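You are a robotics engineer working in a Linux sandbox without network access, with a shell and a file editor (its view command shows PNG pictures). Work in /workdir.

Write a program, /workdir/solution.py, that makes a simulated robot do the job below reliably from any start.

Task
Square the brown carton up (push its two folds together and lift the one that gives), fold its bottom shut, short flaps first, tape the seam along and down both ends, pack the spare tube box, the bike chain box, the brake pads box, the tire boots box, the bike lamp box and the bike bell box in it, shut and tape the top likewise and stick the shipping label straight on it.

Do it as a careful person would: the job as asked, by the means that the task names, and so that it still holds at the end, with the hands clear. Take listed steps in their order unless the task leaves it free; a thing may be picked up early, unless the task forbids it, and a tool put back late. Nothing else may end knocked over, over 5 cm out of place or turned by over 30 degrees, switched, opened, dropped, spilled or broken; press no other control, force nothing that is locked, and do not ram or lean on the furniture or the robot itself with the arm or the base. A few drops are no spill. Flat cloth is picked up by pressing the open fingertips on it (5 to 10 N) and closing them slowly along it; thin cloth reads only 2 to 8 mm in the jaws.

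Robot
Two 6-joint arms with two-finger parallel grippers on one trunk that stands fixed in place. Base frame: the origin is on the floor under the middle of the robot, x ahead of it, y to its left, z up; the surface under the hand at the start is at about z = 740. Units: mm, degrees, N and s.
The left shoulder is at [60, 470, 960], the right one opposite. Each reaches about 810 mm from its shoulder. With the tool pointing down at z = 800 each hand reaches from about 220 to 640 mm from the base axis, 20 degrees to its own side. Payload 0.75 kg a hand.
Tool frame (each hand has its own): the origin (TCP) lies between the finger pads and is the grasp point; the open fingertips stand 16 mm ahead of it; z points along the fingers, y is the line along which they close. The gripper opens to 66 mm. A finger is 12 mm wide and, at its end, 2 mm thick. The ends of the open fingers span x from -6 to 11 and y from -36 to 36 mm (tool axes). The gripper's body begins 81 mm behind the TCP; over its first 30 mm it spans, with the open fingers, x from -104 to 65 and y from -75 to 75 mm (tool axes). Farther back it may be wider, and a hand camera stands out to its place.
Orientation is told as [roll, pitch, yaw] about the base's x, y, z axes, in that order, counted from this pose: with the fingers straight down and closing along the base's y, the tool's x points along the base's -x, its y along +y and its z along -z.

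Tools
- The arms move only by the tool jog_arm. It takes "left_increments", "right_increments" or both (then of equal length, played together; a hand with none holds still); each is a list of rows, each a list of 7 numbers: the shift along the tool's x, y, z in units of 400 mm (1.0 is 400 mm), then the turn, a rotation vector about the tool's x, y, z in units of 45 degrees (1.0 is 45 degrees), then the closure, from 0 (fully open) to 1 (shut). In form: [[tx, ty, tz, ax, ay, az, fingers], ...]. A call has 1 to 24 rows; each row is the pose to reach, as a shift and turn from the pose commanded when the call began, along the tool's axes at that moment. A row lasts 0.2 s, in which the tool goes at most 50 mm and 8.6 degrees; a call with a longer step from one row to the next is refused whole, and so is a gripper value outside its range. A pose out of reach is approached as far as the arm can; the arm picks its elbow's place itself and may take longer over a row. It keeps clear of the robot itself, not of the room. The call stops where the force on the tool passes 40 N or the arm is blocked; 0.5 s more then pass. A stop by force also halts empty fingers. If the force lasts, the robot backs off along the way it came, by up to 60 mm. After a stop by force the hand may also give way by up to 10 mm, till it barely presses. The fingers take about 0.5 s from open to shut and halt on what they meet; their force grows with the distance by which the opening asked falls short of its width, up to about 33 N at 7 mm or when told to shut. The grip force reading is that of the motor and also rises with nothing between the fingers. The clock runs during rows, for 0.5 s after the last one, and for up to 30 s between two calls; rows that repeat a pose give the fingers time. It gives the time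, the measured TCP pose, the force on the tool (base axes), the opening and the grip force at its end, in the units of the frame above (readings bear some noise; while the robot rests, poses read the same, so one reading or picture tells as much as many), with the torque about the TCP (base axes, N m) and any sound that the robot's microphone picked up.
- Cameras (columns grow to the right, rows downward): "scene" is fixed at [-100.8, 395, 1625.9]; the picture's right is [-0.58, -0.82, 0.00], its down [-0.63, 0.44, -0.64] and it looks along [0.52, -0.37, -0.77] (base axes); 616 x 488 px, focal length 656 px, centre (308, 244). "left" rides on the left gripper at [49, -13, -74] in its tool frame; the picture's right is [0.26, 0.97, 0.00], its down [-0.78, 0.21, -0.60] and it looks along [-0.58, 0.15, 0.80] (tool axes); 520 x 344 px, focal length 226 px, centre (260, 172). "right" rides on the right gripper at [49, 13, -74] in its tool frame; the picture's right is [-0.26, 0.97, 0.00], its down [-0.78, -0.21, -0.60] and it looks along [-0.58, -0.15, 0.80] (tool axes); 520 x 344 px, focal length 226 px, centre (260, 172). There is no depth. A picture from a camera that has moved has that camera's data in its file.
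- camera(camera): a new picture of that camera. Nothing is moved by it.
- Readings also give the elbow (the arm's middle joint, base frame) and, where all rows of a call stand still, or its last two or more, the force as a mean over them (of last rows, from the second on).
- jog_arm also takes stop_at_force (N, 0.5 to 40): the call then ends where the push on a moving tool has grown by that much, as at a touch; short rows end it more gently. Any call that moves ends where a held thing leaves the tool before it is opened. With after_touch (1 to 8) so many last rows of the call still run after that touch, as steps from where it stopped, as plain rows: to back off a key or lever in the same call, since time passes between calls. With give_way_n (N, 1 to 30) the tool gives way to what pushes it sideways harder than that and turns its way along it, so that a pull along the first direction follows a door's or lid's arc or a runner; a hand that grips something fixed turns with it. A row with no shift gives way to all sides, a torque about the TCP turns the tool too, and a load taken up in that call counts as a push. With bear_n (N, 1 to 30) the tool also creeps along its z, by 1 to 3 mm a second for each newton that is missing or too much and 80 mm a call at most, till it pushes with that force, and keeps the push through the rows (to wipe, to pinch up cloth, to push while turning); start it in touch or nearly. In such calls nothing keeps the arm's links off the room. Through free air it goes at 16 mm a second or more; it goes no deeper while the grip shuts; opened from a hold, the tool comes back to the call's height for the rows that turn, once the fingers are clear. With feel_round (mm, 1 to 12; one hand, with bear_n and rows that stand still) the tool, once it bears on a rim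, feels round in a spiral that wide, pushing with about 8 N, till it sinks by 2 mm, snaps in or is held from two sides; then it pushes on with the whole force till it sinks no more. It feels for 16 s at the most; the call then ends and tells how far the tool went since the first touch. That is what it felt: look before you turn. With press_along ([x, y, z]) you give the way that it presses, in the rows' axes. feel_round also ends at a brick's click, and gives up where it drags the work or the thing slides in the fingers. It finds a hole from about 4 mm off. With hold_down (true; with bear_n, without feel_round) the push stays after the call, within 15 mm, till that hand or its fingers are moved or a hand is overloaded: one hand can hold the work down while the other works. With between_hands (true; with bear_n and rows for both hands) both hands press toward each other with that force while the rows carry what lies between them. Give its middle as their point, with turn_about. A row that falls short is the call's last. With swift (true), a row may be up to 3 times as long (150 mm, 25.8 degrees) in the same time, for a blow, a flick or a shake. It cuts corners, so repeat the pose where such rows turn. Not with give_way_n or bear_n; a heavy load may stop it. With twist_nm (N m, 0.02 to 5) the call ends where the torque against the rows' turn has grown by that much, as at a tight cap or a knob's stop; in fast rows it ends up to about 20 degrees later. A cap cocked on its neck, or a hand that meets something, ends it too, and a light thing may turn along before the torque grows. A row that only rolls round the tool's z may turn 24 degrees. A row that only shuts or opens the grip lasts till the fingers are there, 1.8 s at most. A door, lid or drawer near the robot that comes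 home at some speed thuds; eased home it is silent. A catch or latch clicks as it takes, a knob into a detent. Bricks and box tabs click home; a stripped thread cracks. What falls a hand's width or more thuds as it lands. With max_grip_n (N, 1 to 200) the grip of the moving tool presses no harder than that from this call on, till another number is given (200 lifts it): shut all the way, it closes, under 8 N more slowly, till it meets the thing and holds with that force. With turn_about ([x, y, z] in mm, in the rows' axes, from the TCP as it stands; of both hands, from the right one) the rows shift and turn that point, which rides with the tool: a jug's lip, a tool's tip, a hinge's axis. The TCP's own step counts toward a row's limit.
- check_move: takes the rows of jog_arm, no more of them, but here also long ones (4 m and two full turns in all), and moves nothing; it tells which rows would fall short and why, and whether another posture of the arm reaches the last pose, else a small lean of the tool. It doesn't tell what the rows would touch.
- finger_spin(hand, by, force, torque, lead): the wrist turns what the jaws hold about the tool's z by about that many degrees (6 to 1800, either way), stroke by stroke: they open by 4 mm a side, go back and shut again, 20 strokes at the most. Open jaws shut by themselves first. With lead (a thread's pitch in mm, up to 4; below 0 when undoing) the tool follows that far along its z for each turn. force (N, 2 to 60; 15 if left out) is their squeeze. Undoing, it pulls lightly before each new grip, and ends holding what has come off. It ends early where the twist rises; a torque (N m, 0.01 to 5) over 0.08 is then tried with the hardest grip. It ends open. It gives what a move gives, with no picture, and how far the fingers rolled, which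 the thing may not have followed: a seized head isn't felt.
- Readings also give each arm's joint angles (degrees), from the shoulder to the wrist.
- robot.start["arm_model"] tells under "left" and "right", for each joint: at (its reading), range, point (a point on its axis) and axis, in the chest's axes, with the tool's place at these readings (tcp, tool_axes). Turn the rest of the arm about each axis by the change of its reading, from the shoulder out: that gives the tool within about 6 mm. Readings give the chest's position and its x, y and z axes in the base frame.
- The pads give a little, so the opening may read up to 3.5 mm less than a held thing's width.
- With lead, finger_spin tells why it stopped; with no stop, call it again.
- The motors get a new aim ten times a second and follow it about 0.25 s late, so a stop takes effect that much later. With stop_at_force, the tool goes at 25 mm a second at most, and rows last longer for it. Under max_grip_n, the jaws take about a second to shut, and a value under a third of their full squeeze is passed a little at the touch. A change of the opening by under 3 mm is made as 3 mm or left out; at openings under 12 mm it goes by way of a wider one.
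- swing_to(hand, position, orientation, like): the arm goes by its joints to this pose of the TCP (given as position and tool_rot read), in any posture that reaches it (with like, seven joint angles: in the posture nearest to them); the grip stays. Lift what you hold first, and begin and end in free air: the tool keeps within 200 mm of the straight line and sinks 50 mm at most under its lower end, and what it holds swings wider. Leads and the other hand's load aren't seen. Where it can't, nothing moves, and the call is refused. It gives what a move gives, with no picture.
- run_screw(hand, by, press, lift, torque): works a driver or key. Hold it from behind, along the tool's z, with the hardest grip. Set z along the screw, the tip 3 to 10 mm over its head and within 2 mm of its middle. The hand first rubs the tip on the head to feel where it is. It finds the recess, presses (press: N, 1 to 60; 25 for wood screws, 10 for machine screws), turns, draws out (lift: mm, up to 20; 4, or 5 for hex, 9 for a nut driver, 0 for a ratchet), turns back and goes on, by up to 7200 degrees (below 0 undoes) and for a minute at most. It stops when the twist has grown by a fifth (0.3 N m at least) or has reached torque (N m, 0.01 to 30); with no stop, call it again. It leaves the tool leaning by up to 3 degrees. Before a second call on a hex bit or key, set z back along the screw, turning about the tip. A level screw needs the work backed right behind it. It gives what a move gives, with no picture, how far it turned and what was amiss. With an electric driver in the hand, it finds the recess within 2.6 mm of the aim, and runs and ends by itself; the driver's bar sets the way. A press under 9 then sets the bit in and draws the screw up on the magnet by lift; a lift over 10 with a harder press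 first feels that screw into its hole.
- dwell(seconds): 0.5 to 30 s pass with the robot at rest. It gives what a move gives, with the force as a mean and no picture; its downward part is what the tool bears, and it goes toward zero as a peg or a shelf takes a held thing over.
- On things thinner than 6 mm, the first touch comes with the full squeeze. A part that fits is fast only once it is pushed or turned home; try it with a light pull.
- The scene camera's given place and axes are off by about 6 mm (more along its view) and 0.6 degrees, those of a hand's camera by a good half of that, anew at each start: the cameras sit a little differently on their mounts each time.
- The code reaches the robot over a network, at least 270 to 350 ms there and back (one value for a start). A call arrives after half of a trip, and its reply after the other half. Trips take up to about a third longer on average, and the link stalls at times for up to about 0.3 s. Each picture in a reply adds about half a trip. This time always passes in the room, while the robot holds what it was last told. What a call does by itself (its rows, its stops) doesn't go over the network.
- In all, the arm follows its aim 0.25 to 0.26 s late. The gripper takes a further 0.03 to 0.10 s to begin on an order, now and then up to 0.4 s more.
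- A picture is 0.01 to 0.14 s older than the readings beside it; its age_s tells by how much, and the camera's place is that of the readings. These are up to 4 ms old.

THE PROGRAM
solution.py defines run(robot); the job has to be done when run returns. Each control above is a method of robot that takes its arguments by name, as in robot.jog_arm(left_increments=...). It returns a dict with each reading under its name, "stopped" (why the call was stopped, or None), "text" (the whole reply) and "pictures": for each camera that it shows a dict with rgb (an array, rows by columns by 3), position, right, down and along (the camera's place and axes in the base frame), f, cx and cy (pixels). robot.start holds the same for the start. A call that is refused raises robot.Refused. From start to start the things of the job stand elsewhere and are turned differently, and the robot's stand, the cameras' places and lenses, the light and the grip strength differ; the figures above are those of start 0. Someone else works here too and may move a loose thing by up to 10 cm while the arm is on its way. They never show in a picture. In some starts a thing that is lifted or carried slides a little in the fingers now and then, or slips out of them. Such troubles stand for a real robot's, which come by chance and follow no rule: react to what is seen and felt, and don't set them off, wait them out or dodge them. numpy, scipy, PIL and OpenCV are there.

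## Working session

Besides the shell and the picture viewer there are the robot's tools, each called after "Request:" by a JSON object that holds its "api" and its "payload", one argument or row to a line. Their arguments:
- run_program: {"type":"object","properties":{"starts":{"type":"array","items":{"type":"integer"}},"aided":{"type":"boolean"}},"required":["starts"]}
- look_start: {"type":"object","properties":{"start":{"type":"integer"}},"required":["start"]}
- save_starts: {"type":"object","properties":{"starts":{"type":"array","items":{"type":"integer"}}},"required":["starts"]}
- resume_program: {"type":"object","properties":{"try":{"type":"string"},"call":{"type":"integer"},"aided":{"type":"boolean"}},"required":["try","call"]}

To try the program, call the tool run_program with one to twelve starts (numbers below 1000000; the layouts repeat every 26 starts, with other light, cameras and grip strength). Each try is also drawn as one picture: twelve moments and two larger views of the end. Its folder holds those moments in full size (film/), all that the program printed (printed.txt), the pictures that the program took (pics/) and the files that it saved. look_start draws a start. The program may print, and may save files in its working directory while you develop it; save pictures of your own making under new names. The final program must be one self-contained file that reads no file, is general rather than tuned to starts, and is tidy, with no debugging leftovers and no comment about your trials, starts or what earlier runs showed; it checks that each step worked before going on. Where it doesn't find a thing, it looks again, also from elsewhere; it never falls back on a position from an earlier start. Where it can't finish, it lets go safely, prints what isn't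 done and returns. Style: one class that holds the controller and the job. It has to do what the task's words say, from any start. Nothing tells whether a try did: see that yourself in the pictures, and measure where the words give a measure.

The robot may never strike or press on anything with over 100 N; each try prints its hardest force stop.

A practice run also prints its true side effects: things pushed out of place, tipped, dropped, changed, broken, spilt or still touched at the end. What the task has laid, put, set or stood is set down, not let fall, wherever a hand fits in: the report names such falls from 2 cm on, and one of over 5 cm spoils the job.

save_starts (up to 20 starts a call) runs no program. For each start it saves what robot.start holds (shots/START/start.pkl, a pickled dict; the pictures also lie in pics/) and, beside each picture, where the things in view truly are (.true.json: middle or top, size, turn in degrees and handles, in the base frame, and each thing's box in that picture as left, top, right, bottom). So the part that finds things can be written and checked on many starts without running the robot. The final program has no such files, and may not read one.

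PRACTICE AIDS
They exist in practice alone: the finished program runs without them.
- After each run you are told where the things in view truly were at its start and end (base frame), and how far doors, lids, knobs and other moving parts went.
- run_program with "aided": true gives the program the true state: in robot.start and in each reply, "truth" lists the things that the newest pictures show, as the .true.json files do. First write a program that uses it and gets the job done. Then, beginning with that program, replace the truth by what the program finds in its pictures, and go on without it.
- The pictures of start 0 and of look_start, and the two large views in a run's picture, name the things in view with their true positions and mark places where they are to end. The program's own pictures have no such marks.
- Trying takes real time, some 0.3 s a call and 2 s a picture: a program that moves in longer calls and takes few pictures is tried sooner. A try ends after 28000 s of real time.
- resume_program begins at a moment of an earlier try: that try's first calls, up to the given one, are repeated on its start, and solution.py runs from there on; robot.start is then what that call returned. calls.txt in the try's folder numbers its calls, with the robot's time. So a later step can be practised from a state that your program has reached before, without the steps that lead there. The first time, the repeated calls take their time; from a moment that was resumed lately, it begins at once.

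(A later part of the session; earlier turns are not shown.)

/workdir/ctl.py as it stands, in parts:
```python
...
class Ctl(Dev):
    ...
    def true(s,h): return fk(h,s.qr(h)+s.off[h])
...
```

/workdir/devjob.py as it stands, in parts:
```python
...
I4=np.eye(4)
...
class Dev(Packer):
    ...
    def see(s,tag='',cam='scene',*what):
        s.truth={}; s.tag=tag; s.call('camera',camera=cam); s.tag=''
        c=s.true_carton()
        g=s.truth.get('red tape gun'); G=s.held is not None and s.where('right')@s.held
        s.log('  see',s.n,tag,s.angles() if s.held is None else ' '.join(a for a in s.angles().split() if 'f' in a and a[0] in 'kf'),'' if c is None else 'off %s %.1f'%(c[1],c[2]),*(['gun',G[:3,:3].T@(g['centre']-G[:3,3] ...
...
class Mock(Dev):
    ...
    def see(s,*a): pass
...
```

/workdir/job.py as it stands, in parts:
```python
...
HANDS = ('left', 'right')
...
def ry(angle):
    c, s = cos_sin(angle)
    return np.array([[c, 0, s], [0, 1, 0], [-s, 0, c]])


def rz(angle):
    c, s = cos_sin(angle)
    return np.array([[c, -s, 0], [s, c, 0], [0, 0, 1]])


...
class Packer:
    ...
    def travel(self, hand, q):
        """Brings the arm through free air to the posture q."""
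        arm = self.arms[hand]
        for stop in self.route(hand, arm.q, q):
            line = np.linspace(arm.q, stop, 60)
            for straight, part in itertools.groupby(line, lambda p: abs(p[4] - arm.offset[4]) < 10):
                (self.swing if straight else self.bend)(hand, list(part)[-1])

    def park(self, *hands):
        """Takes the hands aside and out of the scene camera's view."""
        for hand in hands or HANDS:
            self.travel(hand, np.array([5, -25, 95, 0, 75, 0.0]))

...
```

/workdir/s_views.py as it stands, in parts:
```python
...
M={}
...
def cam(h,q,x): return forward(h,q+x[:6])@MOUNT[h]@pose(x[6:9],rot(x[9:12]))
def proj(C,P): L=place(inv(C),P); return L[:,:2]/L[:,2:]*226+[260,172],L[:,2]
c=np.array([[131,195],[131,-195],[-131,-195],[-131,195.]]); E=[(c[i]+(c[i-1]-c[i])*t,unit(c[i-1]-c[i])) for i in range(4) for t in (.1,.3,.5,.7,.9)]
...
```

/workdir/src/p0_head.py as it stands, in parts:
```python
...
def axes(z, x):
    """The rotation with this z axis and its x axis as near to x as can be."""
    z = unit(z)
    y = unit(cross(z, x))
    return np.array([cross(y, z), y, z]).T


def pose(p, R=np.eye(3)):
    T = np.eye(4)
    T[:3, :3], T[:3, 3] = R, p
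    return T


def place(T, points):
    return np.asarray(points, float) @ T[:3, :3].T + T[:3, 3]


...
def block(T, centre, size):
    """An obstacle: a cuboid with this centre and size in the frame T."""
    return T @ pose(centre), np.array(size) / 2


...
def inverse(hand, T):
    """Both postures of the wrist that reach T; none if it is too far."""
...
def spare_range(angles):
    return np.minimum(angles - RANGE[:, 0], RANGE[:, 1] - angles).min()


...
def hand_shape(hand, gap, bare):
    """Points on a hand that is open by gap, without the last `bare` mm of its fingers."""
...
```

View /workdir/v/a.png

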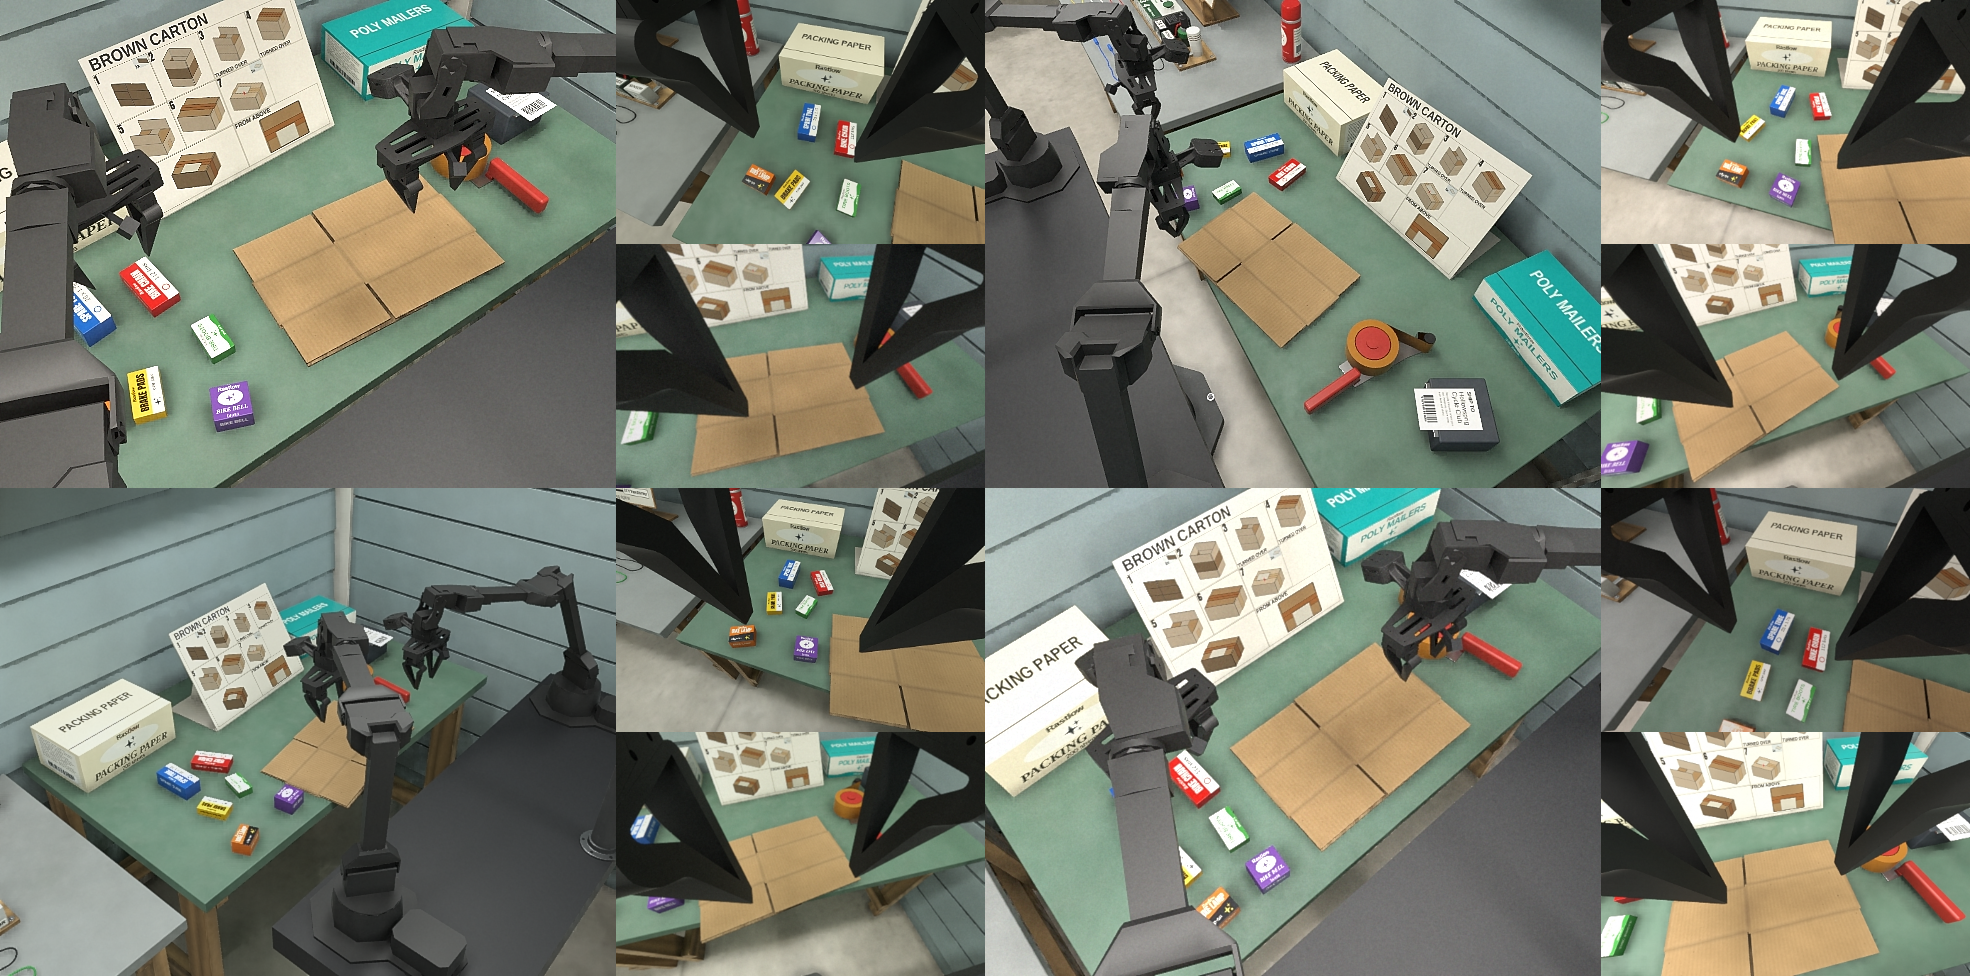

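```bash
cd /workdir && python3 - <<'P'
import json,glob,collections,numpy as np
C=collections.Counter()
for s in range(26):
    T={}
    for f in glob.glob(f'shots/{s}/pics/*.true.json'):
        J=json.load(open(f)); J=J if isinstance(J,list) else J.get('things',J)
        for t in J: T[t['name']]=t
    C.update(T.keys())
    f=lambda n:('%4d %4d %4d'%(T[n]['centre'][0],T[n]['centre'][1],T[n]['yaw']) if n in T else '   -    -    -')
    print('%2d'%s,*[f(n)+' |' for n in ('brown carton','red tape gun','shipping label','spare tube box','bike chain box','brake pads box','tire boots box','bike lamp box','bike bell box')])
print(C)
P
cat calfit.py | head -70
```

```text
 0  420   -2  -95 |    -    -    - |  506 -535  -88 |  580  362    8 |  567  252    6 |  394  343  -19 |  421  217   -2 |  387  424  -95 |  303  253 -113 |
 1  387   29 -106 |    -    -    - |  459 -549  -89 |  579  356  -11 |  540  231   12 |  439  336   14 |  422  253  -18 |  343  391  -71 |    -    -    - |
 2  499   24  -86 |    -    -    - |  473 -516 -128 |  568  375    6 |  515  221   -5 |  411  313   -2 |  411  242    4 |  323  349 -101 |  319  261  -88 |
 3  452   58  -75 |    -    -    - |  599 -524 -119 |  645  327   -7 |  656  207   18 |  525  395  -23 |  481  231    8 |  384  389  -96 |  376  255 -101 |
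 4  486   43  -85 |    -    -    - |  520 -547  -79 |  721  306  -12 |  664  187   -4 |  533  357  -25 |  552  239  -11 |  391  391  -92 |  413  225 -100 |
 5  355   50  -63 |    -    -    - |  551 -533  -85 |  463  436    7 |  518  245   15 |  506  358    1 |  409  239  -10 |  344  334 -110 |  272  249  -94 |
 6  372   33  -90 |    -    -    - |  447 -522  -81 |  570  347    0 |  529  238  -19 |  403  336  -15 |  382  225    2 |  295  374  -87 |  281  246  -94 |
 7  476   81  -81 |    -    -    - |  732 -474  -87 |  702  389    3 |  704  273   30 |  566  392   22 |  584  293  -14 |  431  423  -66 |  446  257  -80 |
 8  392   97  -65 |    -    -    - |  377 -475  -85 |  538  418    4 |  565  260   13 |  389  413    4 |  453  308   -2 |  294  437 -124 |  319  303  -91 |
 9  443  -13 -123 |    -    -    - |  566 -507 -101 |  522  356    6 |  562  236   34 |  403  330    2 |  411  250   -9 |  298  396  -66 |  303  236 -125 |
10  363   75  -83 |    -    -    - |  549 -493  -67 |  675  351   12 |  582  258   -8 |  448  385   32 |  471  273  -11 |  348  388 -105 |  363  246 -101 |
11  417   49  -70 |    -    -    - |  515 -530  -79 |  465  436  -13 |  546  258   16 |  527  350  -10 |  399  292   30 |  286  362  -62 |  309  246  -78 |
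12  502   56  -95 |    -    -    - |  519 -506  -93 |  708  326    4 |  640  209  -29 |  541  352   -1 |  488  274   -6 |  426  358  -82 |  397  231 -109 |
13    -    -    - |    -    -    - |  428 -542  -89 |  532  344   10 |  541  245   -6 |  416  334    9 |  430  253   -6 |  307  333  -85 |  318  226 -106 |
14  412   41  -68 |    -    -    - |  430 -526 -104 |  554  367   -8 |  561  244  -22 |  409  353   21 |  446  264   17 |  287  373  -82 |  282  246  -84 |
15  371   68  -76 |    -    -    - |  388 -531 -103 |  549  388  -27 |  563  269   -4 |  399  332   28 |  424  248   -8 |  307  321  -94 |  310  237  -97 |
16  357   57  -76 |    -    -    - |  404 -506  -99 |  447  435   13 |  517  240   18 |  432  327   -9 |  406  254  -13 |  322  363 -119 |  300  248  -88 |
17  485   26  -87 |    -    -    - |  653 -534  -81 |  695  350  -32 |  614  211  -20 |  510  363   -2 |  505  245   -6 |  417  353 -118 |  417  229  -98 |
18  464   85  -88 |    -    -    - |  472 -487 -123 |  621  405  -41 |  609  297  -18 |  483  448   13 |  449  306  -17 |  365  378  -98 |  352  299  -84 |
19  398   34  -62 |    -    -    - |  505 -514 -111 |  632  365  -17 |  591  226  -22 |  488  392  -11 |  444  268   13 |  349  360 -111 |  358  245  -98 |
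20  366   55  -57 |    -    -    - |  474 -511  -90 |  554  352   15 |  570  258  -13 |  433  344  -22 |  436  269    3 |  328  332  -96 |  293  225  -97 |
21  405   35  -90 |    -    -    - |  490 -500  -90 |  535  345   -4 |  525  240    3 |  410  350    5 |  405  245   -6 |  305  345  -86 |  305  240  -95 |
22  405   35  -90 |    -    -    - |  490 -500  -90 |  535  345   -4 |  525  240    3 |  410  350    5 |  405  245   -6 |  305  345  -86 |  305  240  -95 |
23  405   35  -90 |    -    -    - |  490 -500  -90 |  535  345   -4 |  525  240    3 |  410  350    5 |  405  245   -6 |  305  345  -86 |  305  240  -95 |
24  405   35  -90 |    -    -    - |  490 -500  -90 |  535  345   -4 |  525  240    3 |  410  350    5 |  405  245   -6 |  305  345  -86 |  305  240  -95 |
25  405   35  -90 |    -    -    - |  490 -500  -90 |  535  345   -4 |  525  240    3 |  410  350    5 |  405  245   -6 |  305  345  -86 |  305  240  -95 |
Counter({'spare tube box': 26, 'brown carton inside': 26, 'bike chain box': 26, 'brake pads box': 26, 'tire boots box': 26, 'bike lamp box': 26, 'shipping label': 26, 'brown carton back bottom flap': 26, 'brown carton front bottom flap': 26, 'brown carton left bottom flap': 26, 'brown carton back wall': 26, 'brown carton left wall': 26, 'brown carton': 25, 'bike bell box': 25, 'brown carton front top flap': 21, 'brown carton back top flap': 18, 'brown carton left top flap': 14, 'brown carton right bottom flap': 1})
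import cv2,numpy as np,pickle,glob,sys
from kin import *
from dev import rotvec
from scipy.optimize import least_squares
from scipy.ndimage import map_coordinates,gaussian_filter
def campose(p): return pose(p['position'],np.array([p['right'],p['down'],p['along']]).T)
def proj(p,T,P):
    d=(P-T[:3,3])@T[:3,:3]; return d[:,:2]/d[:,2:]*p['f']+[p['cx']-.5,p['cy']-.5]
def delta(x): return pose(x[:3],Rot.from_rotvec(x[3:6],degrees=True).as_matrix())
def flat_edges(g):
    # g: y_left flap side, y_left wall, y_right flap side, y_right wall, long half, short half, slot l, slot r
    zl=lambda y: 747+(150-y)*5.6/160
    E=[]
    for s in (1,-1):
        X=lambda v:405+s*v
        E.append(([X(g[4]),-12,752.5],[X(g[4]),-236,752.5],[s,0,0]))
        E.append(([X(55),g[2],752.5],[X(128),g[2],752.5],[0,-1,0]))
        E.append(([X(g[4]),146,743],[X(g[4]),0,743],[s,0,0]))
        E.append(([X(55),g[0],746],[X(124),g[0],746],[0,1,0]))
    E.append(([358,g[3],751],[452,g[3],751],[0,-1,0])); E.append(([358,g[1],746],[452,g[1],746],[0,1,0]))
    P=[];D=[];N=[]
    for a,b,n in E:
        a=np.array(a,float);b=np.array(b,float);k=16
        P+=list(a+(b-a)*np.linspace(.03,.97,k)[:,None]);D+=[unit(b-a)]*k;N+=[n]*k
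    return np.array(P),np.array(D),np.array(N,float)
def feat(p):
    im=gaussian_filter(p['rgb'].astype(float),(0.7,0.7,0)); s=im.sum(2)+10
    return (im[...,0]-im[...,1])/s, s
def fit(p,T,g,Rs=(25,12,5,3)):
    f,s=feat(p); dark=cv2.dilate(((s<210)).astype(np.uint8),np.ones((5,5)))
    dark=cv2.dilate(cv2.morphologyEx((s<200).astype(np.uint8),cv2.MORPH_OPEN,np.ones((7,7))),np.ones((7,7)))
    P,D,N=flat_edges(g)
    for R in Rs:
        u=proj(p,T,P); t=proj(p,T,P+D)-u; t/=np.linalg.norm(t,axis=1)[:,None]; n=np.c_[-t[:,1],t[:,0]]
        n*=np.sign(((proj(p,T,P+N)-u)*n).sum(1))[:,None]
        o=np.arange(-R,R+.1,.5); Q=u[:,None]+o[None,:,None]*n[:,None]
        S=lambda im,Q:map_coordinates(im,[Q[...,1],Q[...,0]],order=1,mode='constant',cval=np.nan)
        gr=S(f,Q-n[:,None])-S(f,Q+n[:,None]); gr[~(S(dark.astype(float),Q)<.01)]=0; gr=np.nan_to_num(gr)
        i=gr.argmax(1); ok=(gr.max(1)>0.03)&(i>0)&(i<len(o)-1); i=np.clip(i,1,len(o)-2); k=np.arange(len(i))
        a,b,c=gr[k,i-1],gr[k,i],gr[k,i+1]; ok&=(a>0)&(c>0); off=o[i]+.25*(a-c)/np.minimum(a-2*b+c,-1e-9)
        m=u+off[:,None]*n
        res=lambda x:np.r_[((proj(p,T@delta(x),P[ok])-m[ok])*n[ok]).sum(1),x[:3]/20,x[3:]/5]
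        r=least_squares(res,np.zeros(6),loss='cauchy',f_scale=R/6); T=T@delta(r.x)
    J=r.jac; sd=np.sqrt(np.diag(np.linalg.inv(J.T@J)))*.4
    return T,ok,m,n,np.sqrt(np.mean(np.minimum(r.fun[:-6]**2,4))),sd
if __name__=='__main__':
    g=np.array([148,151,-238,-241,131.,127])
    out={}
    for st in (21,22,23):
      for h in ('left','right'):
        L=[]
        for f in sorted(glob.glob(f'runs/006_start{st}/shot_*_{h}.pkl')):
            S=pickle.load(open(f,'rb'))
            if S['tag']!='cal': continue
            p=S['pic'];T0=campose(p);u,_,vt=np.linalg.svd(T0[:3,:3]);T0[:3,:3]=u@vt
            T,ok,m,n,rms,sd=fit(p,T0,g)
            A=pose(S['r'][h+'_position'],rpy(S['r'][h+'_tool_rot'])); At=T@np.linalg.inv(T0)@A
            q=np.delete(S['r'][h+'_joint angles'],2)
            if st==21: print(h[0],ok.sum(),'%.2f'%rms,'sd',sd[:3].max().round(1),'tcp',At[:3,3]-A[:3,3],'rot base',rotvec(At[:3,:3]@A[:3,:3].T),'tool',rotvec(A[:3,:3].T@At[:3,:3]),q.round())
            L.append(dict(p={k:v for k,v in p.items() if k!='rgb'},T0=T0,A=A,At=At,q=q,ok=ok,m=m,n=n,rms=rms,sd=sd,F=S['r'][h+'_wrist_force'],Tq=S['r'][h+'_ft_torque'],cmd=S['cmd'][h],f=f))
        out[st,h]=L
    pickle.dump(out,open('cal.pkl','wb'))
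```

```bash
cd /workdir && cat > s_views2.py <<'P'
exec(open('s_views.py').read().split('rng=')[0].replace('print(','(lambda *a:0)('))
V=[[52,43,47,-15,76,-147],[21,-6,147,-90,-49,146],[78,52,34,-22,97,67],[83,-7,134,-78,44,-93],[20,24,90,-125,-73,-123],[35,-11,131,32,34,-55],[43,46,41,26,99,33]]
G=np.array([[x,y,750] for x in range(220,860,20) for y in range(0,680,20)])
def seen(q):
    C=cam('left',np.array(q,float),np.zeros(12)); uv,z=proj(C,G); ok=(z>50)&(uv>8).all(1)&(uv<[512,336]).all(1)
    ok[ok]=M['left'][uv[ok,1].astype(int),uv[ok,0].astype(int)]==0
    d=G-C[:3,3]; return ok*np.minimum(1,(-d[:,2]/norm(d,axis=1))*420/norm(d,axis=1))
rng=np.random.default_rng(0); C=[]
while len(C)<1500:
    az,el=rng.uniform(-180,180),rng.uniform(50,90); sight=rz(az)@ry(el)@X; far=rng.uniform(280,450)
    gaze=axes([-0.58,0.15,0.8],X); R=axes(sight,X+.01*Y)@rz(rng.uniform(0,360))@gaze.T
    T=pose(np.array([520,380,745])+rng.normal(0,70,3)*[1,1,0]-far*sight-R@[49,-13,-74],R)
    H=place(T,hand_shape('left',66,0))
    if H[:,2].min()<930 or H[:,0].max()>600 or H[:,1].max()>505: continue
    for q in inverse('left',T):
        if spare_range(q)>14 and q[4]>18 and q[2]>30 and abs(q[3])<100: C.append((q,seen(q)))
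print(len(C))
cov=sum(seen(q) for q in V)*.4
for k in range(4):
    q,s=max(C,key=lambda c:np.sqrt(cov+c[1]).sum()); cov=cov+s; print(q.round().astype(int).tolist(),cam('left',q,np.zeros(12))[:3,3],(s>0).mean())
print((cov.reshape(32,34)[::3,::3]*10).astype(int))
P
python3 s_views2.py
```

```text
1500
[34, 23, 64, -36, 74, -157] [ 566.8  238.3 1159.9] 0.7077205882352942
[29, 4, 88, -35, 94, -80] [ 417.5  396.2 1169.7] 0.6746323529411765
[36, 22, 64, -37, 78, -151] [ 552.   236.1 1170.3] 0.7251838235294118
[36, 22, 64, -37, 78, -151] [ 552.   236.1 1170.3] 0.7251838235294118
[[ 8  6 20 21  6  6 11 11 15 21 19  9]
 [20 27 29 25 35 37 23 18 16 23 21 10]
 [25 27 34 37 42 38 31 20 18 25 22 11]
 [37 32 33 30 45 41 35 32 29 27 13  7]
 [22 29 24 21 46 46 37 35 33 27 13  7]
 [24 27 22 21 42 45 38 35 32 28  7  6]
 [37 46 31 21 25 42 37 34 31 15  7  6]
 [22 34 36 34 38 30 26 32 30  7  7  6]
 [18 31 30 32 31 27 26 31 27 24 22 19]
 [ 1 24 27 28 28 25 29 28 25 22 20 18]
 [ 1 25 23 25 23 22 26 25 22 20 18 16]]
```

```bash
cd /workdir && cp x.py x_label.py && cat > x.py <<'P'
from devjob import *
V=[[43,46,41,26,99,33],[78,52,34,-22,97,67],[21,-6,147,-90,-49,146],[20,24,90,-125,-73,-123],[35,-11,131,32,34,-55],[83,-7,134,-78,44,-93],[52,43,47,-15,76,-147],[34,23,64,-36,74,-157],[29,4,88,-35,94,-80]]
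def run(robot):
    d=Dev(robot); d.verbose=0
    pickle.dump(robot.start,open('start.pkl','wb'))
    d.things['unseen']=[block(I4,[600,0,790],[800,1600,100]),block(I4,[800,0,880],[400,1600,280]),block(I4,[500,-650,1000],[1000,100,2000])]
    d.park(); d.see('park','scene')
    for h in HANDS:
        d.see('park',h)
        for q in V: d.travel(h,np.array(q,float)); d.see('cal',h)
        d.park(h)
    d.see('end','scene')
P
```

```text
(no output)
```

Request:
{"api": "run_program", "payload": {
  "starts": [3,5,7,8,9,12,20,21],
  "aided": true
}}

```text
start 3: the program ran to its end; ended at 196 s after 73 calls; force stops 0; side effects: none; picture: runs/071_start3/film.png
truly, at the start (base frame, mm): brown carton middle [452.0, 58.0, 742.0], turned -75.0 degrees; spare tube box middle [645.0, 327.0, 760.0], turned -7.0 degrees; brown carton inside top [409.0, 47.0, 823.0], turned -75.0 degrees; bike chain box middle [656.0, 207.0, 752.0], turned 18.0 degrees; brake pads box middle [525.0, 395.0, 751.0], turned -23.0 degrees; tire boots box middle [481.0, 231.0, 751.0], turned 8.0 degrees; bike lamp box middle [384.0, 389.0, 757.0], turned -96.0 degrees; bike bell box middle [376.0, 255.0, 759.0], turned -101.0 degrees; shipping label middle [599.0, -524.0, 815.0], turned -119.0 degrees; brown carton front bottom flap middle [364.0, 35.0, 742.0], turned to 0.0 degrees (shut 90.0, open 0.0); brown carton left bottom flap middle [358.0, 70.0, 748.0], turned to 0.0 degrees (shut 90.0, open 0.0); brown carton back bottom flap middle [405.0, -120.0, 751.0], turned to 0.0 degrees (shut 90.0, open 0.0); brown carton left wall middle [443.0, 92.0, 748.0], turned to 2.0 degrees (shut 90.0, open 0.0); brown carton back wall middle [493.0, -96.0, 751.0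], turned to 178.0 degrees (shut 90.0, open 0.0); brown carton left top flap middle [527.0, 115.0, 748.0], turned to 0.0 degrees (shut 90.0, open 0.0); brown carton front top flap middle [540.0, 82.0, 742.0], turned to 0.0 degrees (shut 90.0, open 0.0)
truly, at the end (base frame, mm): brown carton middle [452.0, 58.0, 742.0], turned -75.0 degrees; spare tube box middle [645.0, 327.0, 760.0], turned -7.0 degrees; brown carton inside top [409.0, 47.0, 823.0], turned -75.0 degrees; bike chain box middle [656.0, 207.0, 752.0], turned 18.0 degrees; brake pads box middle [525.0, 395.0, 751.0], turned -23.0 degrees; tire boots box middle [481.0, 231.0, 751.0], turned 8.0 degrees; bike lamp box middle [384.0, 389.0, 757.0], turned -96.0 degrees; bike bell box middle [376.0, 255.0, 759.0], turned -101.0 degrees; shipping label middle [599.0, -524.0, 815.0], turned -119.0 degrees
truly, parts that move: brown carton front bottom flap turns from 90 (shut) to 0 (open) degrees: 0 at the start, 0 to 0 on the way, 0 at the end; brown carton left bottom flap turns from 90 (shut) to 0 (open) degrees: 0 at the start, 0 to 0 on the way, 0 at the end; brown carton back bottom flap turns from 90 (shut) to 0 (open) degrees: 0 at the start, 0 to 0 on the way, 0 at the end; brown carton left wall turns from 90 (shut) to 0 (open) degrees: 2 at the start, 2 to 2 on the way, 2 at the end; brown carton back wall turns from 90 (shut) to 0 (open) degrees: 178 at the start, 178 to 178 on the way, 178 at the end; brown carton left top flap turns from 90 (shut) to 0 (open) degrees: 0 at the start, 0 to 0 on the way, 0 at the end; brown carton front top flap turns from 90 (shut) to 0 (open) degrees: 0 at the start, 0 to 0 on the way, 0 at the end; brown carton back top flap turns from 90 (shut) to 0 (open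) degrees: 0 at the start, 0 to 0 on the way, 0 at the end

start 5: the program ran to its end; ended at 199 s after 73 calls; force stops 0; side effects: none; picture: runs/071_start5/film.png
truly, at the start (base frame, mm): brown carton middle [355.0, 50.0, 742.0], turned -63.0 degrees; spare tube box middle [463.0, 436.0, 760.0], turned 7.0 degrees; brown carton inside top [315.0, 30.0, 823.0], turned -63.0 degrees; bike chain box middle [518.0, 245.0, 752.0], turned 15.0 degrees; brake pads box middle [506.0, 358.0, 751.0], turned 1.0 degrees; tire boots box middle [409.0, 239.0, 751.0], turned -10.0 degrees; bike lamp box middle [344.0, 334.0, 757.0], turned -110.0 degrees; bike bell box middle [272.0, 249.0, 759.0], turned -94.0 degrees; shipping label middle [551.0, -533.0, 815.0], turned -85.0 degrees; brown carton back bottom flap middle [345.0, -134.0, 751.0], turned to 0.0 degrees (shut 90.0, open 0.0); brown carton back wall middle [426.0, -93.0, 751.0], turned to 178.0 degrees (shut 90.0, open 0.0); brown carton front bottom flap middle [273.0, 9.0, 742.0], turned to 0.0 degrees (shut 90.0, open 0.0); brown carton left bottom flap middle [261.0, 42.0, 748.0], turned to 0.0 degrees (shut 90.0, open 0.0); brown carton left wall middle [339.0, 81.0, 748.0], turned to 2.0 degrees (shut 90.0, open 0.0); brown carton back top flap middle [508.0, -53.0, 751.0], turned to 0.0 degrees (shut 90.0, open 0.0); brown carton front top flap middle [437.0, 90.0, 742.0], turned to 0.0 degrees (shut 90.0, open 0.0)
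truly, at the end (base frame, mm): brown carton middle [355.0, 50.0, 742.0], turned -63.0 degrees; spare tube box middle [463.0, 436.0, 760.0], turned 7.0 degrees; brown carton inside top [315.0, 30.0, 823.0], turned -63.0 degrees; bike chain box middle [518.0, 245.0, 752.0], turned 15.0 degrees; brake pads box middle [506.0, 358.0, 751.0], turned 1.0 degrees; tire boots box middle [409.0, 239.0, 751.0], turned -10.0 degrees; bike lamp box middle [344.0, 334.0, 757.0], turned -110.0 degrees; bike bell box middle [272.0, 249.0, 759.0], turned -94.0 degrees; shipping label middle [551.0, -533.0, 815.0], turned -85.0 degrees
truly, parts that move: brown carton back bottom flap turns from 90 (shut) to 0 (open) degrees: 0 at the start, 0 to 0 on the way, 0 at the end; brown carton back wall turns from 90 (shut) to 0 (open) degrees: 178 at the start, 178 to 178 on the way, 178 at the end; brown carton front bottom flap turns from 90 (shut) to 0 (open) degrees: 0 at the start, 0 to 0 on the way, 0 at the end; brown carton left bottom flap turns from 90 (shut) to 0 (open) degrees: 0 at the start, 0 to 0 on the way, 0 at the end; brown carton left wall turns from 90 (shut) to 0 (open) degrees: 2 at the start, 2 to 2 on the way, 2 at the end; brown carton back top flap turns from 90 (shut) to 0 (open) degrees: 0 at the start, 0 to 0 on the way, 0 at the end; brown carton front top flap turns from 90 (shut) to 0 (open) degrees: 0 at the start, 0 to 0 on the way, 0 at the end; brown carton left top flap turns from 90 (shut) to 0 (open) degrees: 0 at the start, 0 to 0 on the way, 0 at the end

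start 7: the program ran to its end; ended at 202 s after 73 calls; force stops 0; side effects: none; picture: runs/071_start7/film.png
truly, at the start (base frame, mm): brown carton middle [476.0, 81.0, 742.0], turned -81.0 degrees; spare tube box middle [702.0, 389.0, 760.0], turned 3.0 degrees; brown carton inside top [432.0, 74.0, 823.0], turned -81.0 degrees; bike chain box middle [704.0, 273.0, 752.0], turned 30.0 degrees; brake pads box middle [566.0, 392.0, 751.0], turned 22.0 degrees; tire boots box middle [584.0, 293.0, 751.0], turned -14.0 degrees; bike lamp box middle [431.0, 423.0, 757.0], turned -66.0 degrees; bike bell box middle [446.0, 257.0, 759.0], turned -80.0 degrees; shipping label middle [732.0, -474.0, 815.0], turned -87.0 degrees; brown carton back bottom flap middle [410.0, -91.0, 751.0], turned to 0.0 degrees (shut 90.0, open 0.0); brown carton front bottom flap middle [386.0, 67.0, 742.0], turned to 0.0 degrees (shut 90.0, open 0.0); brown carton left bottom flap middle [384.0, 103.0, 748.0], turned to 0.0 degrees (shut 90.0, open 0.0); brown carton back wall middle [500.0, -77.0, 751.0], turned to 178.0 degrees (shut 90.0, open 0.0); brown carton left wall middle [471.0, 116.0, 748.0], turned to 2.0 degrees (shut 90.0, open 0.0); brown carton left top flap middle [557.0, 129.0, 748.0], turned to 0.0 degrees (shut 90.0, open 0.0); brown carton back top flap middle [590.0, -64.0, 751.0], turned to 0.0 degrees (shut 90.0, open 0.0)
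truly, at the end (base frame, mm): brown carton middle [476.0, 81.0, 742.0], turned -81.0 degrees; spare tube box middle [702.0, 389.0, 760.0], turned 3.0 degrees; brown carton inside top [432.0, 74.0, 823.0], turned -81.0 degrees; bike chain box middle [704.0, 273.0, 752.0], turned 30.0 degrees; brake pads box middle [566.0, 392.0, 751.0], turned 22.0 degrees; tire boots box middle [584.0, 293.0, 751.0], turned -14.0 degrees; bike lamp box middle [431.0, 423.0, 757.0], turned -66.0 degrees; bike bell box middle [446.0, 257.0, 759.0], turned -80.0 degrees; shipping label middle [732.0, -474.0, 815.0], turned -87.0 degrees
truly, parts that move: brown carton back bottom flap turns from 90 (shut) to 0 (open) degrees: 0 at the start, 0 to 0 on the way, 0 at the end; brown carton front bottom flap turns from 90 (shut) to 0 (open) degrees: 0 at the start, 0 to 0 on the way, 0 at the end; brown carton left bottom flap turns from 90 (shut) to 0 (open) degrees: 0 at the start, 0 to 0 on the way, 0 at the end; brown carton back wall turns from 90 (shut) to 0 (open) degrees: 178 at the start, 178 to 178 on the way, 178 at the end; brown carton left wall turns from 90 (shut) to 0 (open) degrees: 2 at the start, 2 to 2 on the way, 2 at the end; brown carton left top flap turns from 90 (shut) to 0 (open) degrees: 0 at the start, 0 to 0 on the way, 0 at the end; brown carton back top flap turns from 90 (shut) to 0 (open) degrees: 0 at the start, 0 to 0 on the way, 0 at the end; brown carton front top flap turns from 90 (shut) to 0 (open) degrees: 0 at the start, 0 to 0 on the way, 0 at the end

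start 8: the program ran to its end; ended at 197 s after 73 calls; force stops 0; side effects: none; picture: runs/071_start8/film.png
truly, at the start (base frame, mm): brown carton middle [392.0, 97.0, 742.0], turned -65.0 degrees; spare tube box middle [538.0, 418.0, 760.0], turned 4.0 degrees; brown carton inside top [352.0, 78.0, 823.0], turned -65.0 degrees; bike chain box middle [565.0, 260.0, 752.0], turned 13.0 degrees; brake pads box middle [389.0, 413.0, 751.0], turned 4.0 degrees; tire boots box middle [453.0, 308.0, 751.0], turned -2.0 degrees; bike lamp box middle [294.0, 437.0, 757.0], turned -124.0 degrees; bike bell box middle [319.0, 303.0, 759.0], turned -91.0 degrees; shipping label middle [377.0, -475.0, 815.0], turned -85.0 degrees; brown carton back bottom flap middle [377.0, -86.0, 751.0], turned to 0.0 degrees (shut 90.0, open 0.0); brown carton back wall middle [460.0, -48.0, 751.0], turned to 178.0 degrees (shut 90.0, open 0.0); brown carton front bottom flap middle [309.0, 58.0, 742.0], turned to 0.0 degrees (shut 90.0, open 0.0); brown carton left bottom flap middle [298.0, 92.0, 748.0], turned to 0.0 degrees (shut 90.0, open 0.0); brown carton left wall middle [377.0, 129.0, 748.0], turned to 2.0 degrees (shut 90.0, open 0.0); brown carton back top flap middle [543.0, -9.0, 751.0], turned to 0.0 degrees (shut 90.0, open 0.0); brown carton front top flap middle [475.0, 136.0, 742.0], turned to 0.0 degrees (shut 90.0, open 0.0)
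truly, at the end (base frame, mm): brown carton middle [392.0, 97.0, 742.0], turned -65.0 degrees; spare tube box middle [538.0, 418.0, 760.0], turned 4.0 degrees; brown carton inside top [352.0, 78.0, 823.0], turned -65.0 degrees; bike chain box middle [565.0, 260.0, 752.0], turned 13.0 degrees; brake pads box middle [389.0, 413.0, 751.0], turned 4.0 degrees; tire boots box middle [453.0, 308.0, 751.0], turned -2.0 degrees; bike lamp box middle [294.0, 437.0, 757.0], turned -124.0 degrees; bike bell box middle [319.0, 303.0, 759.0], turned -91.0 degrees; shipping label middle [377.0, -475.0, 815.0], turned -85.0 degrees; label feeder middle [403.0, -472.0, 777.0], turned -85.0 degrees
truly, parts that move: brown carton back bottom flap turns from 90 (shut) to 0 (open) degrees: 0 at the start, 0 to 0 on the way, 0 at the end; brown carton back wall turns from 90 (shut) to 0 (open) degrees: 178 at the start, 178 to 178 on the way, 178 at the end; brown carton front bottom flap turns from 90 (shut) to 0 (open) degrees: 0 at the start, 0 to 0 on the way, 0 at the end; brown carton left bottom flap turns from 90 (shut) to 0 (open) degrees: 0 at the start, 0 to 0 on the way, 0 at the end; brown carton left wall turns from 90 (shut) to 0 (open) degrees: 2 at the start, 2 to 2 on the way, 2 at the end; brown carton back top flap turns from 90 (shut) to 0 (open) degrees: 0 at the start, 0 to 0 on the way, 0 at the end; brown carton front top flap turns from 90 (shut) to 0 (open) degrees: 0 at the start, 0 to 0 on the way, 0 at the end; brown carton left top flap turns from 90 (shut) to 0 (open) degrees: 0 at the start, 0 to 0 on the way, 0 at the end

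start 9: the program ran to its end; ended at 198 s after 73 calls; force stops 0; side effects: none; picture: runs/071_start9/film.png
truly, at the start (base frame, mm): brown carton middle [443.0, -13.0, 742.0], turned -123.0 degrees; spare tube box middle [522.0, 356.0, 760.0], turned 6.0 degrees; brown carton inside top [406.0, 12.0, 823.0], turned -123.0 degrees; bike chain box middle [562.0, 236.0, 752.0], turned 34.0 degrees; brake pads box middle [403.0, 330.0, 751.0], turned 2.0 degrees; tire boots box middle [411.0, 250.0, 751.0], turned -9.0 degrees; bike lamp box middle [298.0, 396.0, 757.0], turned -66.0 degrees; bike bell box middle [303.0, 236.0, 759.0], turned -125.0 degrees; shipping label middle [566.0, -507.0, 815.0], turned -101.0 degrees; brown carton back bottom flap middle [279.0, -95.0, 751.0], turned to 0.0 degrees (shut 90.0, open 0.0); brown carton back wall middle [355.0, -146.0, 751.0], turned to 178.0 degrees (shut 90.0, open 0.0); brown carton front bottom flap middle [367.0, 38.0, 742.0], turned to 0.0 degrees (shut 90.0, open 0.0); brown carton left bottom flap middle [390.0, 65.0, 748.0], turned to 0.0 degrees (shut 90.0, open 0.0); brown carton left wall middle [463.0, 17.0, 748.0], turned to 2.0 degrees (shut 90.0, open 0.0); brown carton back top flap middle [431.0, -196.0, 751.0], turned to 0.0 degrees (shut 90.0, open 0.0); brown carton front top flap middle [520.0, -63.0, 742.0], turned to 0.0 degrees (shut 90.0, open 0.0)
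truly, at the end (base frame, mm): brown carton middle [443.0, -13.0, 742.0], turned -123.0 degrees; spare tube box middle [522.0, 356.0, 760.0], turned 6.0 degrees; brown carton inside top [406.0, 12.0, 823.0], turned -123.0 degrees; bike chain box middle [562.0, 236.0, 752.0], turned 34.0 degrees; brake pads box middle [403.0, 330.0, 751.0], turned 2.0 degrees; tire boots box middle [411.0, 250.0, 751.0], turned -9.0 degrees; bike lamp box middle [298.0, 396.0, 757.0], turned -66.0 degrees; bike bell box middle [303.0, 236.0, 759.0], turned -125.0 degrees; shipping label middle [566.0, -507.0, 815.0], turned -101.0 degrees
truly, parts that move: brown carton back bottom flap turns from 90 (shut) to 0 (open) degrees: 0 at the start, 0 to 0 on the way, 0 at the end; brown carton back wall turns from 90 (shut) to 0 (open) degrees: 178 at the start, 178 to 178 on the way, 178 at the end; brown carton front bottom flap turns from 90 (shut) to 0 (open) degrees: 0 at the start, 0 to 0 on the way, 0 at the end; brown carton left bottom flap turns from 90 (shut) to 0 (open) degrees: 0 at the start, 0 to 0 on the way, 0 at the end; brown carton left wall turns from 90 (shut) to 0 (open) degrees: 2 at the start, 2 to 2 on the way, 2 at the end; brown carton back top flap turns from 90 (shut) to 0 (open) degrees: 0 at the start, 0 to 0 on the way, 0 at the end; brown carton front top flap turns from 90 (shut) to 0 (open) degrees: 0 at the start, 0 to 0 on the way, 0 at the end; brown carton left top flap turns from 90 (shut) to 0 (open) degrees: 0 at the start, 0 to 0 on the way, 0 at the end

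start 12: the program ran to its end; ended at 201 s after 73 calls; force stops 0; side effects: none; picture: runs/071_start12/film.png
truly, at the start (base frame, mm): brown carton middle [502.0, 56.0, 742.0], turned -95.0 degrees; spare tube box middle [708.0, 326.0, 760.0], turned 4.0 degrees; brown carton inside top [457.0, 60.0, 823.0], turned -95.0 degrees; bike chain box middle [640.0, 209.0, 752.0], turned -29.0 degrees; brake pads box middle [541.0, 352.0, 751.0], turned -1.0 degrees; tire boots box middle [488.0, 274.0, 751.0], turned -6.0 degrees; bike lamp box middle [426.0, 358.0, 757.0], turned -82.0 degrees; bike bell box middle [397.0, 231.0, 759.0], turned -109.0 degrees; shipping label middle [519.0, -506.0, 815.0], turned -93.0 degrees; brown carton back bottom flap middle [397.0, -95.0, 751.0], turned to 0.0 degrees (shut 90.0, open 0.0); brown carton back wall middle [488.0, -103.0, 751.0], turned to 178.0 degrees (shut 90.0, open 0.0); brown carton front bottom flap middle [411.0, 64.0, 742.0], turned to 0.0 degrees (shut 90.0, open 0.0); brown carton left bottom flap middle [418.0, 99.0, 748.0], turned to 0.0 degrees (shut 90.0, open 0.0); brown carton left wall middle [505.0, 91.0, 748.0], turned to 2.0 degrees (shut 90.0, open 0.0); brown carton back top flap middle [579.0, -111.0, 751.0], turned to 0.0 degrees (shut 90.0, open 0.0); brown carton front top flap middle [593.0, 48.0, 742.0], turned to 0.0 degrees (shut 90.0, open 0.0)
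truly, at the end (base frame, mm): brown carton middle [502.0, 56.0, 742.0], turned -95.0 degrees; spare tube box middle [708.0, 326.0, 760.0], turned 4.0 degrees; brown carton inside top [457.0, 60.0, 823.0], turned -95.0 degrees; bike chain box middle [640.0, 209.0, 752.0], turned -29.0 degrees; brake pads box middle [541.0, 352.0, 751.0], turned -1.0 degrees; tire boots box middle [488.0, 274.0, 751.0], turned -6.0 degrees; bike lamp box middle [426.0, 358.0, 757.0], turned -82.0 degrees; bike bell box middle [397.0, 231.0, 759.0], turned -109.0 degrees; shipping label middle [519.0, -506.0, 815.0], turned -93.0 degrees
truly, parts that move: brown carton back bottom flap turns from 90 (shut) to 0 (open) degrees: 0 at the start, 0 to 0 on the way, 0 at the end; brown carton back wall turns from 90 (shut) to 0 (open) degrees: 178 at the start, 178 to 178 on the way, 178 at the end; brown carton front bottom flap turns from 90 (shut) to 0 (open) degrees: 0 at the start, 0 to 0 on the way, 0 at the end; brown carton left bottom flap turns from 90 (shut) to 0 (open) degrees: 0 at the start, 0 to 0 on the way, 0 at the end; brown carton left wall turns from 90 (shut) to 0 (open) degrees: 2 at the start, 2 to 2 on the way, 2 at the end; brown carton back top flap turns from 90 (shut) to 0 (open) degrees: 0 at the start, 0 to 0 on the way, 0 at the end; brown carton front top flap turns from 90 (shut) to 0 (open) degrees: 0 at the start, 0 to 0 on the way, 0 at the end; brown carton left top flap turns from 90 (shut) to 0 (open) degrees: 0 at the start, 0 to 0 on the way, 0 at the end

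start 20: the program ran to its end; ended at 201 s after 73 calls; force stops 0; side effects: none; picture: runs/071_start20/film.png
truly, at the start (base frame, mm): brown carton middle [366.0, 55.0, 742.0], turned -57.0 degrees; spare tube box middle [554.0, 352.0, 760.0], turned 15.0 degrees; brown carton inside top [329.0, 30.0, 823.0], turned -57.0 degrees; bike chain box middle [570.0, 258.0, 752.0], turned -13.0 degrees; brake pads box middle [433.0, 344.0, 751.0], turned -22.0 degrees; tire boots box middle [436.0, 269.0, 751.0], turned 3.0 degrees; bike lamp box middle [328.0, 332.0, 757.0], turned -96.0 degrees; bike bell box middle [293.0, 225.0, 759.0], turned -97.0 degrees; shipping label middle [474.0, -511.0, 815.0], turned -90.0 degrees; brown carton back bottom flap middle [377.0, -129.0, 751.0], turned to 0.0 degrees (shut 90.0, open 0.0); brown carton back wall middle [454.0, -79.0, 751.0], turned to 178.0 degrees (shut 90.0, open 0.0); brown carton front bottom flap middle [290.0, 5.0, 742.0], turned to 0.0 degrees (shut 90.0, open 0.0); brown carton left bottom flap middle [274.0, 36.0, 748.0], turned to 0.0 degrees (shut 90.0, open 0.0); brown carton left wall middle [347.0, 84.0, 748.0], turned to 2.0 degrees (shut 90.0, open 0.0); brown carton left top flap middle [421.0, 132.0, 748.0], turned to 0.0 degrees (shut 90.0, open 0.0); brown carton back top flap middle [530.0, -29.0, 751.0], turned to 0.0 degrees (shut 90.0, open 0.0)
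truly, at the end (base frame, mm): brown carton middle [366.0, 55.0, 742.0], turned -57.0 degrees; spare tube box middle [554.0, 352.0, 760.0], turned 15.0 degrees; brown carton inside top [329.0, 30.0, 823.0], turned -57.0 degrees; bike chain box middle [570.0, 258.0, 752.0], turned -13.0 degrees; brake pads box middle [433.0, 344.0, 751.0], turned -22.0 degrees; tire boots box middle [436.0, 269.0, 751.0], turned 3.0 degrees; bike lamp box middle [328.0, 332.0, 757.0], turned -96.0 degrees; bike bell box middle [293.0, 225.0, 759.0], turned -97.0 degrees; shipping label middle [474.0, -511.0, 815.0], turned -90.0 degrees; label feeder middle [500.0, -511.0, 777.0], turned -90.0 degrees
truly, parts that move: brown carton back bottom flap turns from 90 (shut) to 0 (open) degrees: 0 at the start, 0 to 0 on the way, 0 at the end; brown carton back wall turns from 90 (shut) to 0 (open) degrees: 178 at the start, 178 to 178 on the way, 178 at the end; brown carton front bottom flap turns from 90 (shut) to 0 (open) degrees: 0 at the start, 0 to 0 on the way, 0 at the end; brown carton left bottom flap turns from 90 (shut) to 0 (open) degrees: 0 at the start, 0 to 0 on the way, 0 at the end; brown carton left wall turns from 90 (shut) to 0 (open) degrees: 2 at the start, 2 to 2 on the way, 2 at the end; brown carton left top flap turns from 90 (shut) to 0 (open) degrees: 0 at the start, 0 to 0 on the way, 0 at the end; brown carton back top flap turns from 90 (shut) to 0 (open) degrees: 0 at the start, 0 to 0 on the way, 0 at the end; brown carton front top flap turns from 90 (shut) to 0 (open) degrees: 0 at the start, 0 to 0 on the way, 0 at the end

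start 21: the program ran to its end; ended at 196 s after 73 calls; force stops 0; side effects: none; picture: runs/071_start21/film.png
truly, at the start (base frame, mm): brown carton middle [405.0, 35.0, 742.0], turned -90.0 degrees; spare tube box middle [535.0, 345.0, 760.0], turned -4.0 degrees; brown carton inside top [360.0, 35.0, 823.0], turned -90.0 degrees; bike chain box middle [525.0, 240.0, 752.0], turned 3.0 degrees; brake pads box middle [410.0, 350.0, 751.0], turned 5.0 degrees; tire boots box middle [405.0, 245.0, 751.0], turned -6.0 degrees; bike lamp box middle [305.0, 345.0, 757.0], turned -86.0 degrees; bike bell box middle [305.0, 240.0, 759.0], turned -95.0 degrees; shipping label middle [490.0, -500.0, 815.0], turned -90.0 degrees; brown carton back bottom flap middle [314.0, -125.0, 751.0], turned to 0.0 degrees (shut 90.0, open 0.0); brown carton back wall middle [405.0, -125.0, 751.0], turned to 178.0 degrees (shut 90.0, open 0.0); brown carton front bottom flap middle [314.0, 35.0, 742.0], turned to 0.0 degrees (shut 90.0, open 0.0); brown carton left bottom flap middle [318.0, 70.0, 748.0], turned to 0.0 degrees (shut 90.0, open 0.0); brown carton back top flap middle [496.0, -125.0, 751.0], turned to 0.0 degrees (shut 90.0, open 0.0); brown carton left wall middle [405.0, 70.0, 748.0], turned to 2.0 degrees (shut 90.0, open 0.0); brown carton front top flap middle [496.0, 35.0, 742.0], turned to 0.0 degrees (shut 90.0, open 0.0)
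truly, at the end (base frame, mm): brown carton middle [405.0, 35.0, 742.0], turned -90.0 degrees; spare tube box middle [535.0, 345.0, 760.0], turned -4.0 degrees; brown carton inside top [360.0, 35.0, 823.0], turned -90.0 degrees; bike chain box middle [525.0, 240.0, 752.0], turned 3.0 degrees; brake pads box middle [410.0, 350.0, 751.0], turned 5.0 degrees; tire boots box middle [405.0, 245.0, 751.0], turned -6.0 degrees; bike lamp box middle [305.0, 345.0, 757.0], turned -86.0 degrees; bike bell box middle [305.0, 240.0, 759.0], turned -95.0 degrees; shipping label middle [490.0, -500.0, 815.0], turned -90.0 degrees; label feeder middle [516.0, -500.0, 777.0], turned -90.0 degrees; red tape gun middle [439.0, -351.0, 769.0], turned 10.0 degrees
truly, parts that move: brown carton back bottom flap turns from 90 (shut) to 0 (open) degrees: 0 at the start, 0 to 0 on the way, 0 at the end; brown carton back wall turns from 90 (shut) to 0 (open) degrees: 178 at the start, 178 to 178 on the way, 178 at the end; brown carton front bottom flap turns from 90 (shut) to 0 (open) degrees: 0 at the start, 0 to 0 on the way, 0 at the end; brown carton left bottom flap turns from 90 (shut) to 0 (open) degrees: 0 at the start, 0 to 0 on the way, 0 at the end; brown carton back top flap turns from 90 (shut) to 0 (open) degrees: 0 at the start, 0 to 0 on the way, 0 at the end; brown carton left wall turns from 90 (shut) to 0 (open) degrees: 2 at the start, 2 to 2 on the way, 2 at the end; brown carton front top flap turns from 90 (shut) to 0 (open) degrees: 0 at the start, 0 to 0 on the way, 0 at the end; brown carton left top flap turns from 90 (shut) to 0 (open) degrees: 0 at the start, 0 to 0 on the way, 0 at the end
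```

```bash
cd /workdir; python3 - <<'P'
import glob,pickle,cv2,numpy as np
ims=[]
for f in sorted(glob.glob('runs/071_start8/shot_*.pkl')):
    S=pickle.load(open(f,'rb')); im=S['pic']['rgb'][:,:,::-1]
    if S['cam']=='scene': continue
    ims.append(cv2.resize(im[::-1,::-1],(390,258),interpolation=cv2.INTER_AREA))
cv2.imwrite('v/a.png',np.vstack([np.hstack(ims[i:i+5]) for i in range(0,20,5)]))
P
```

```text
(no output)
```

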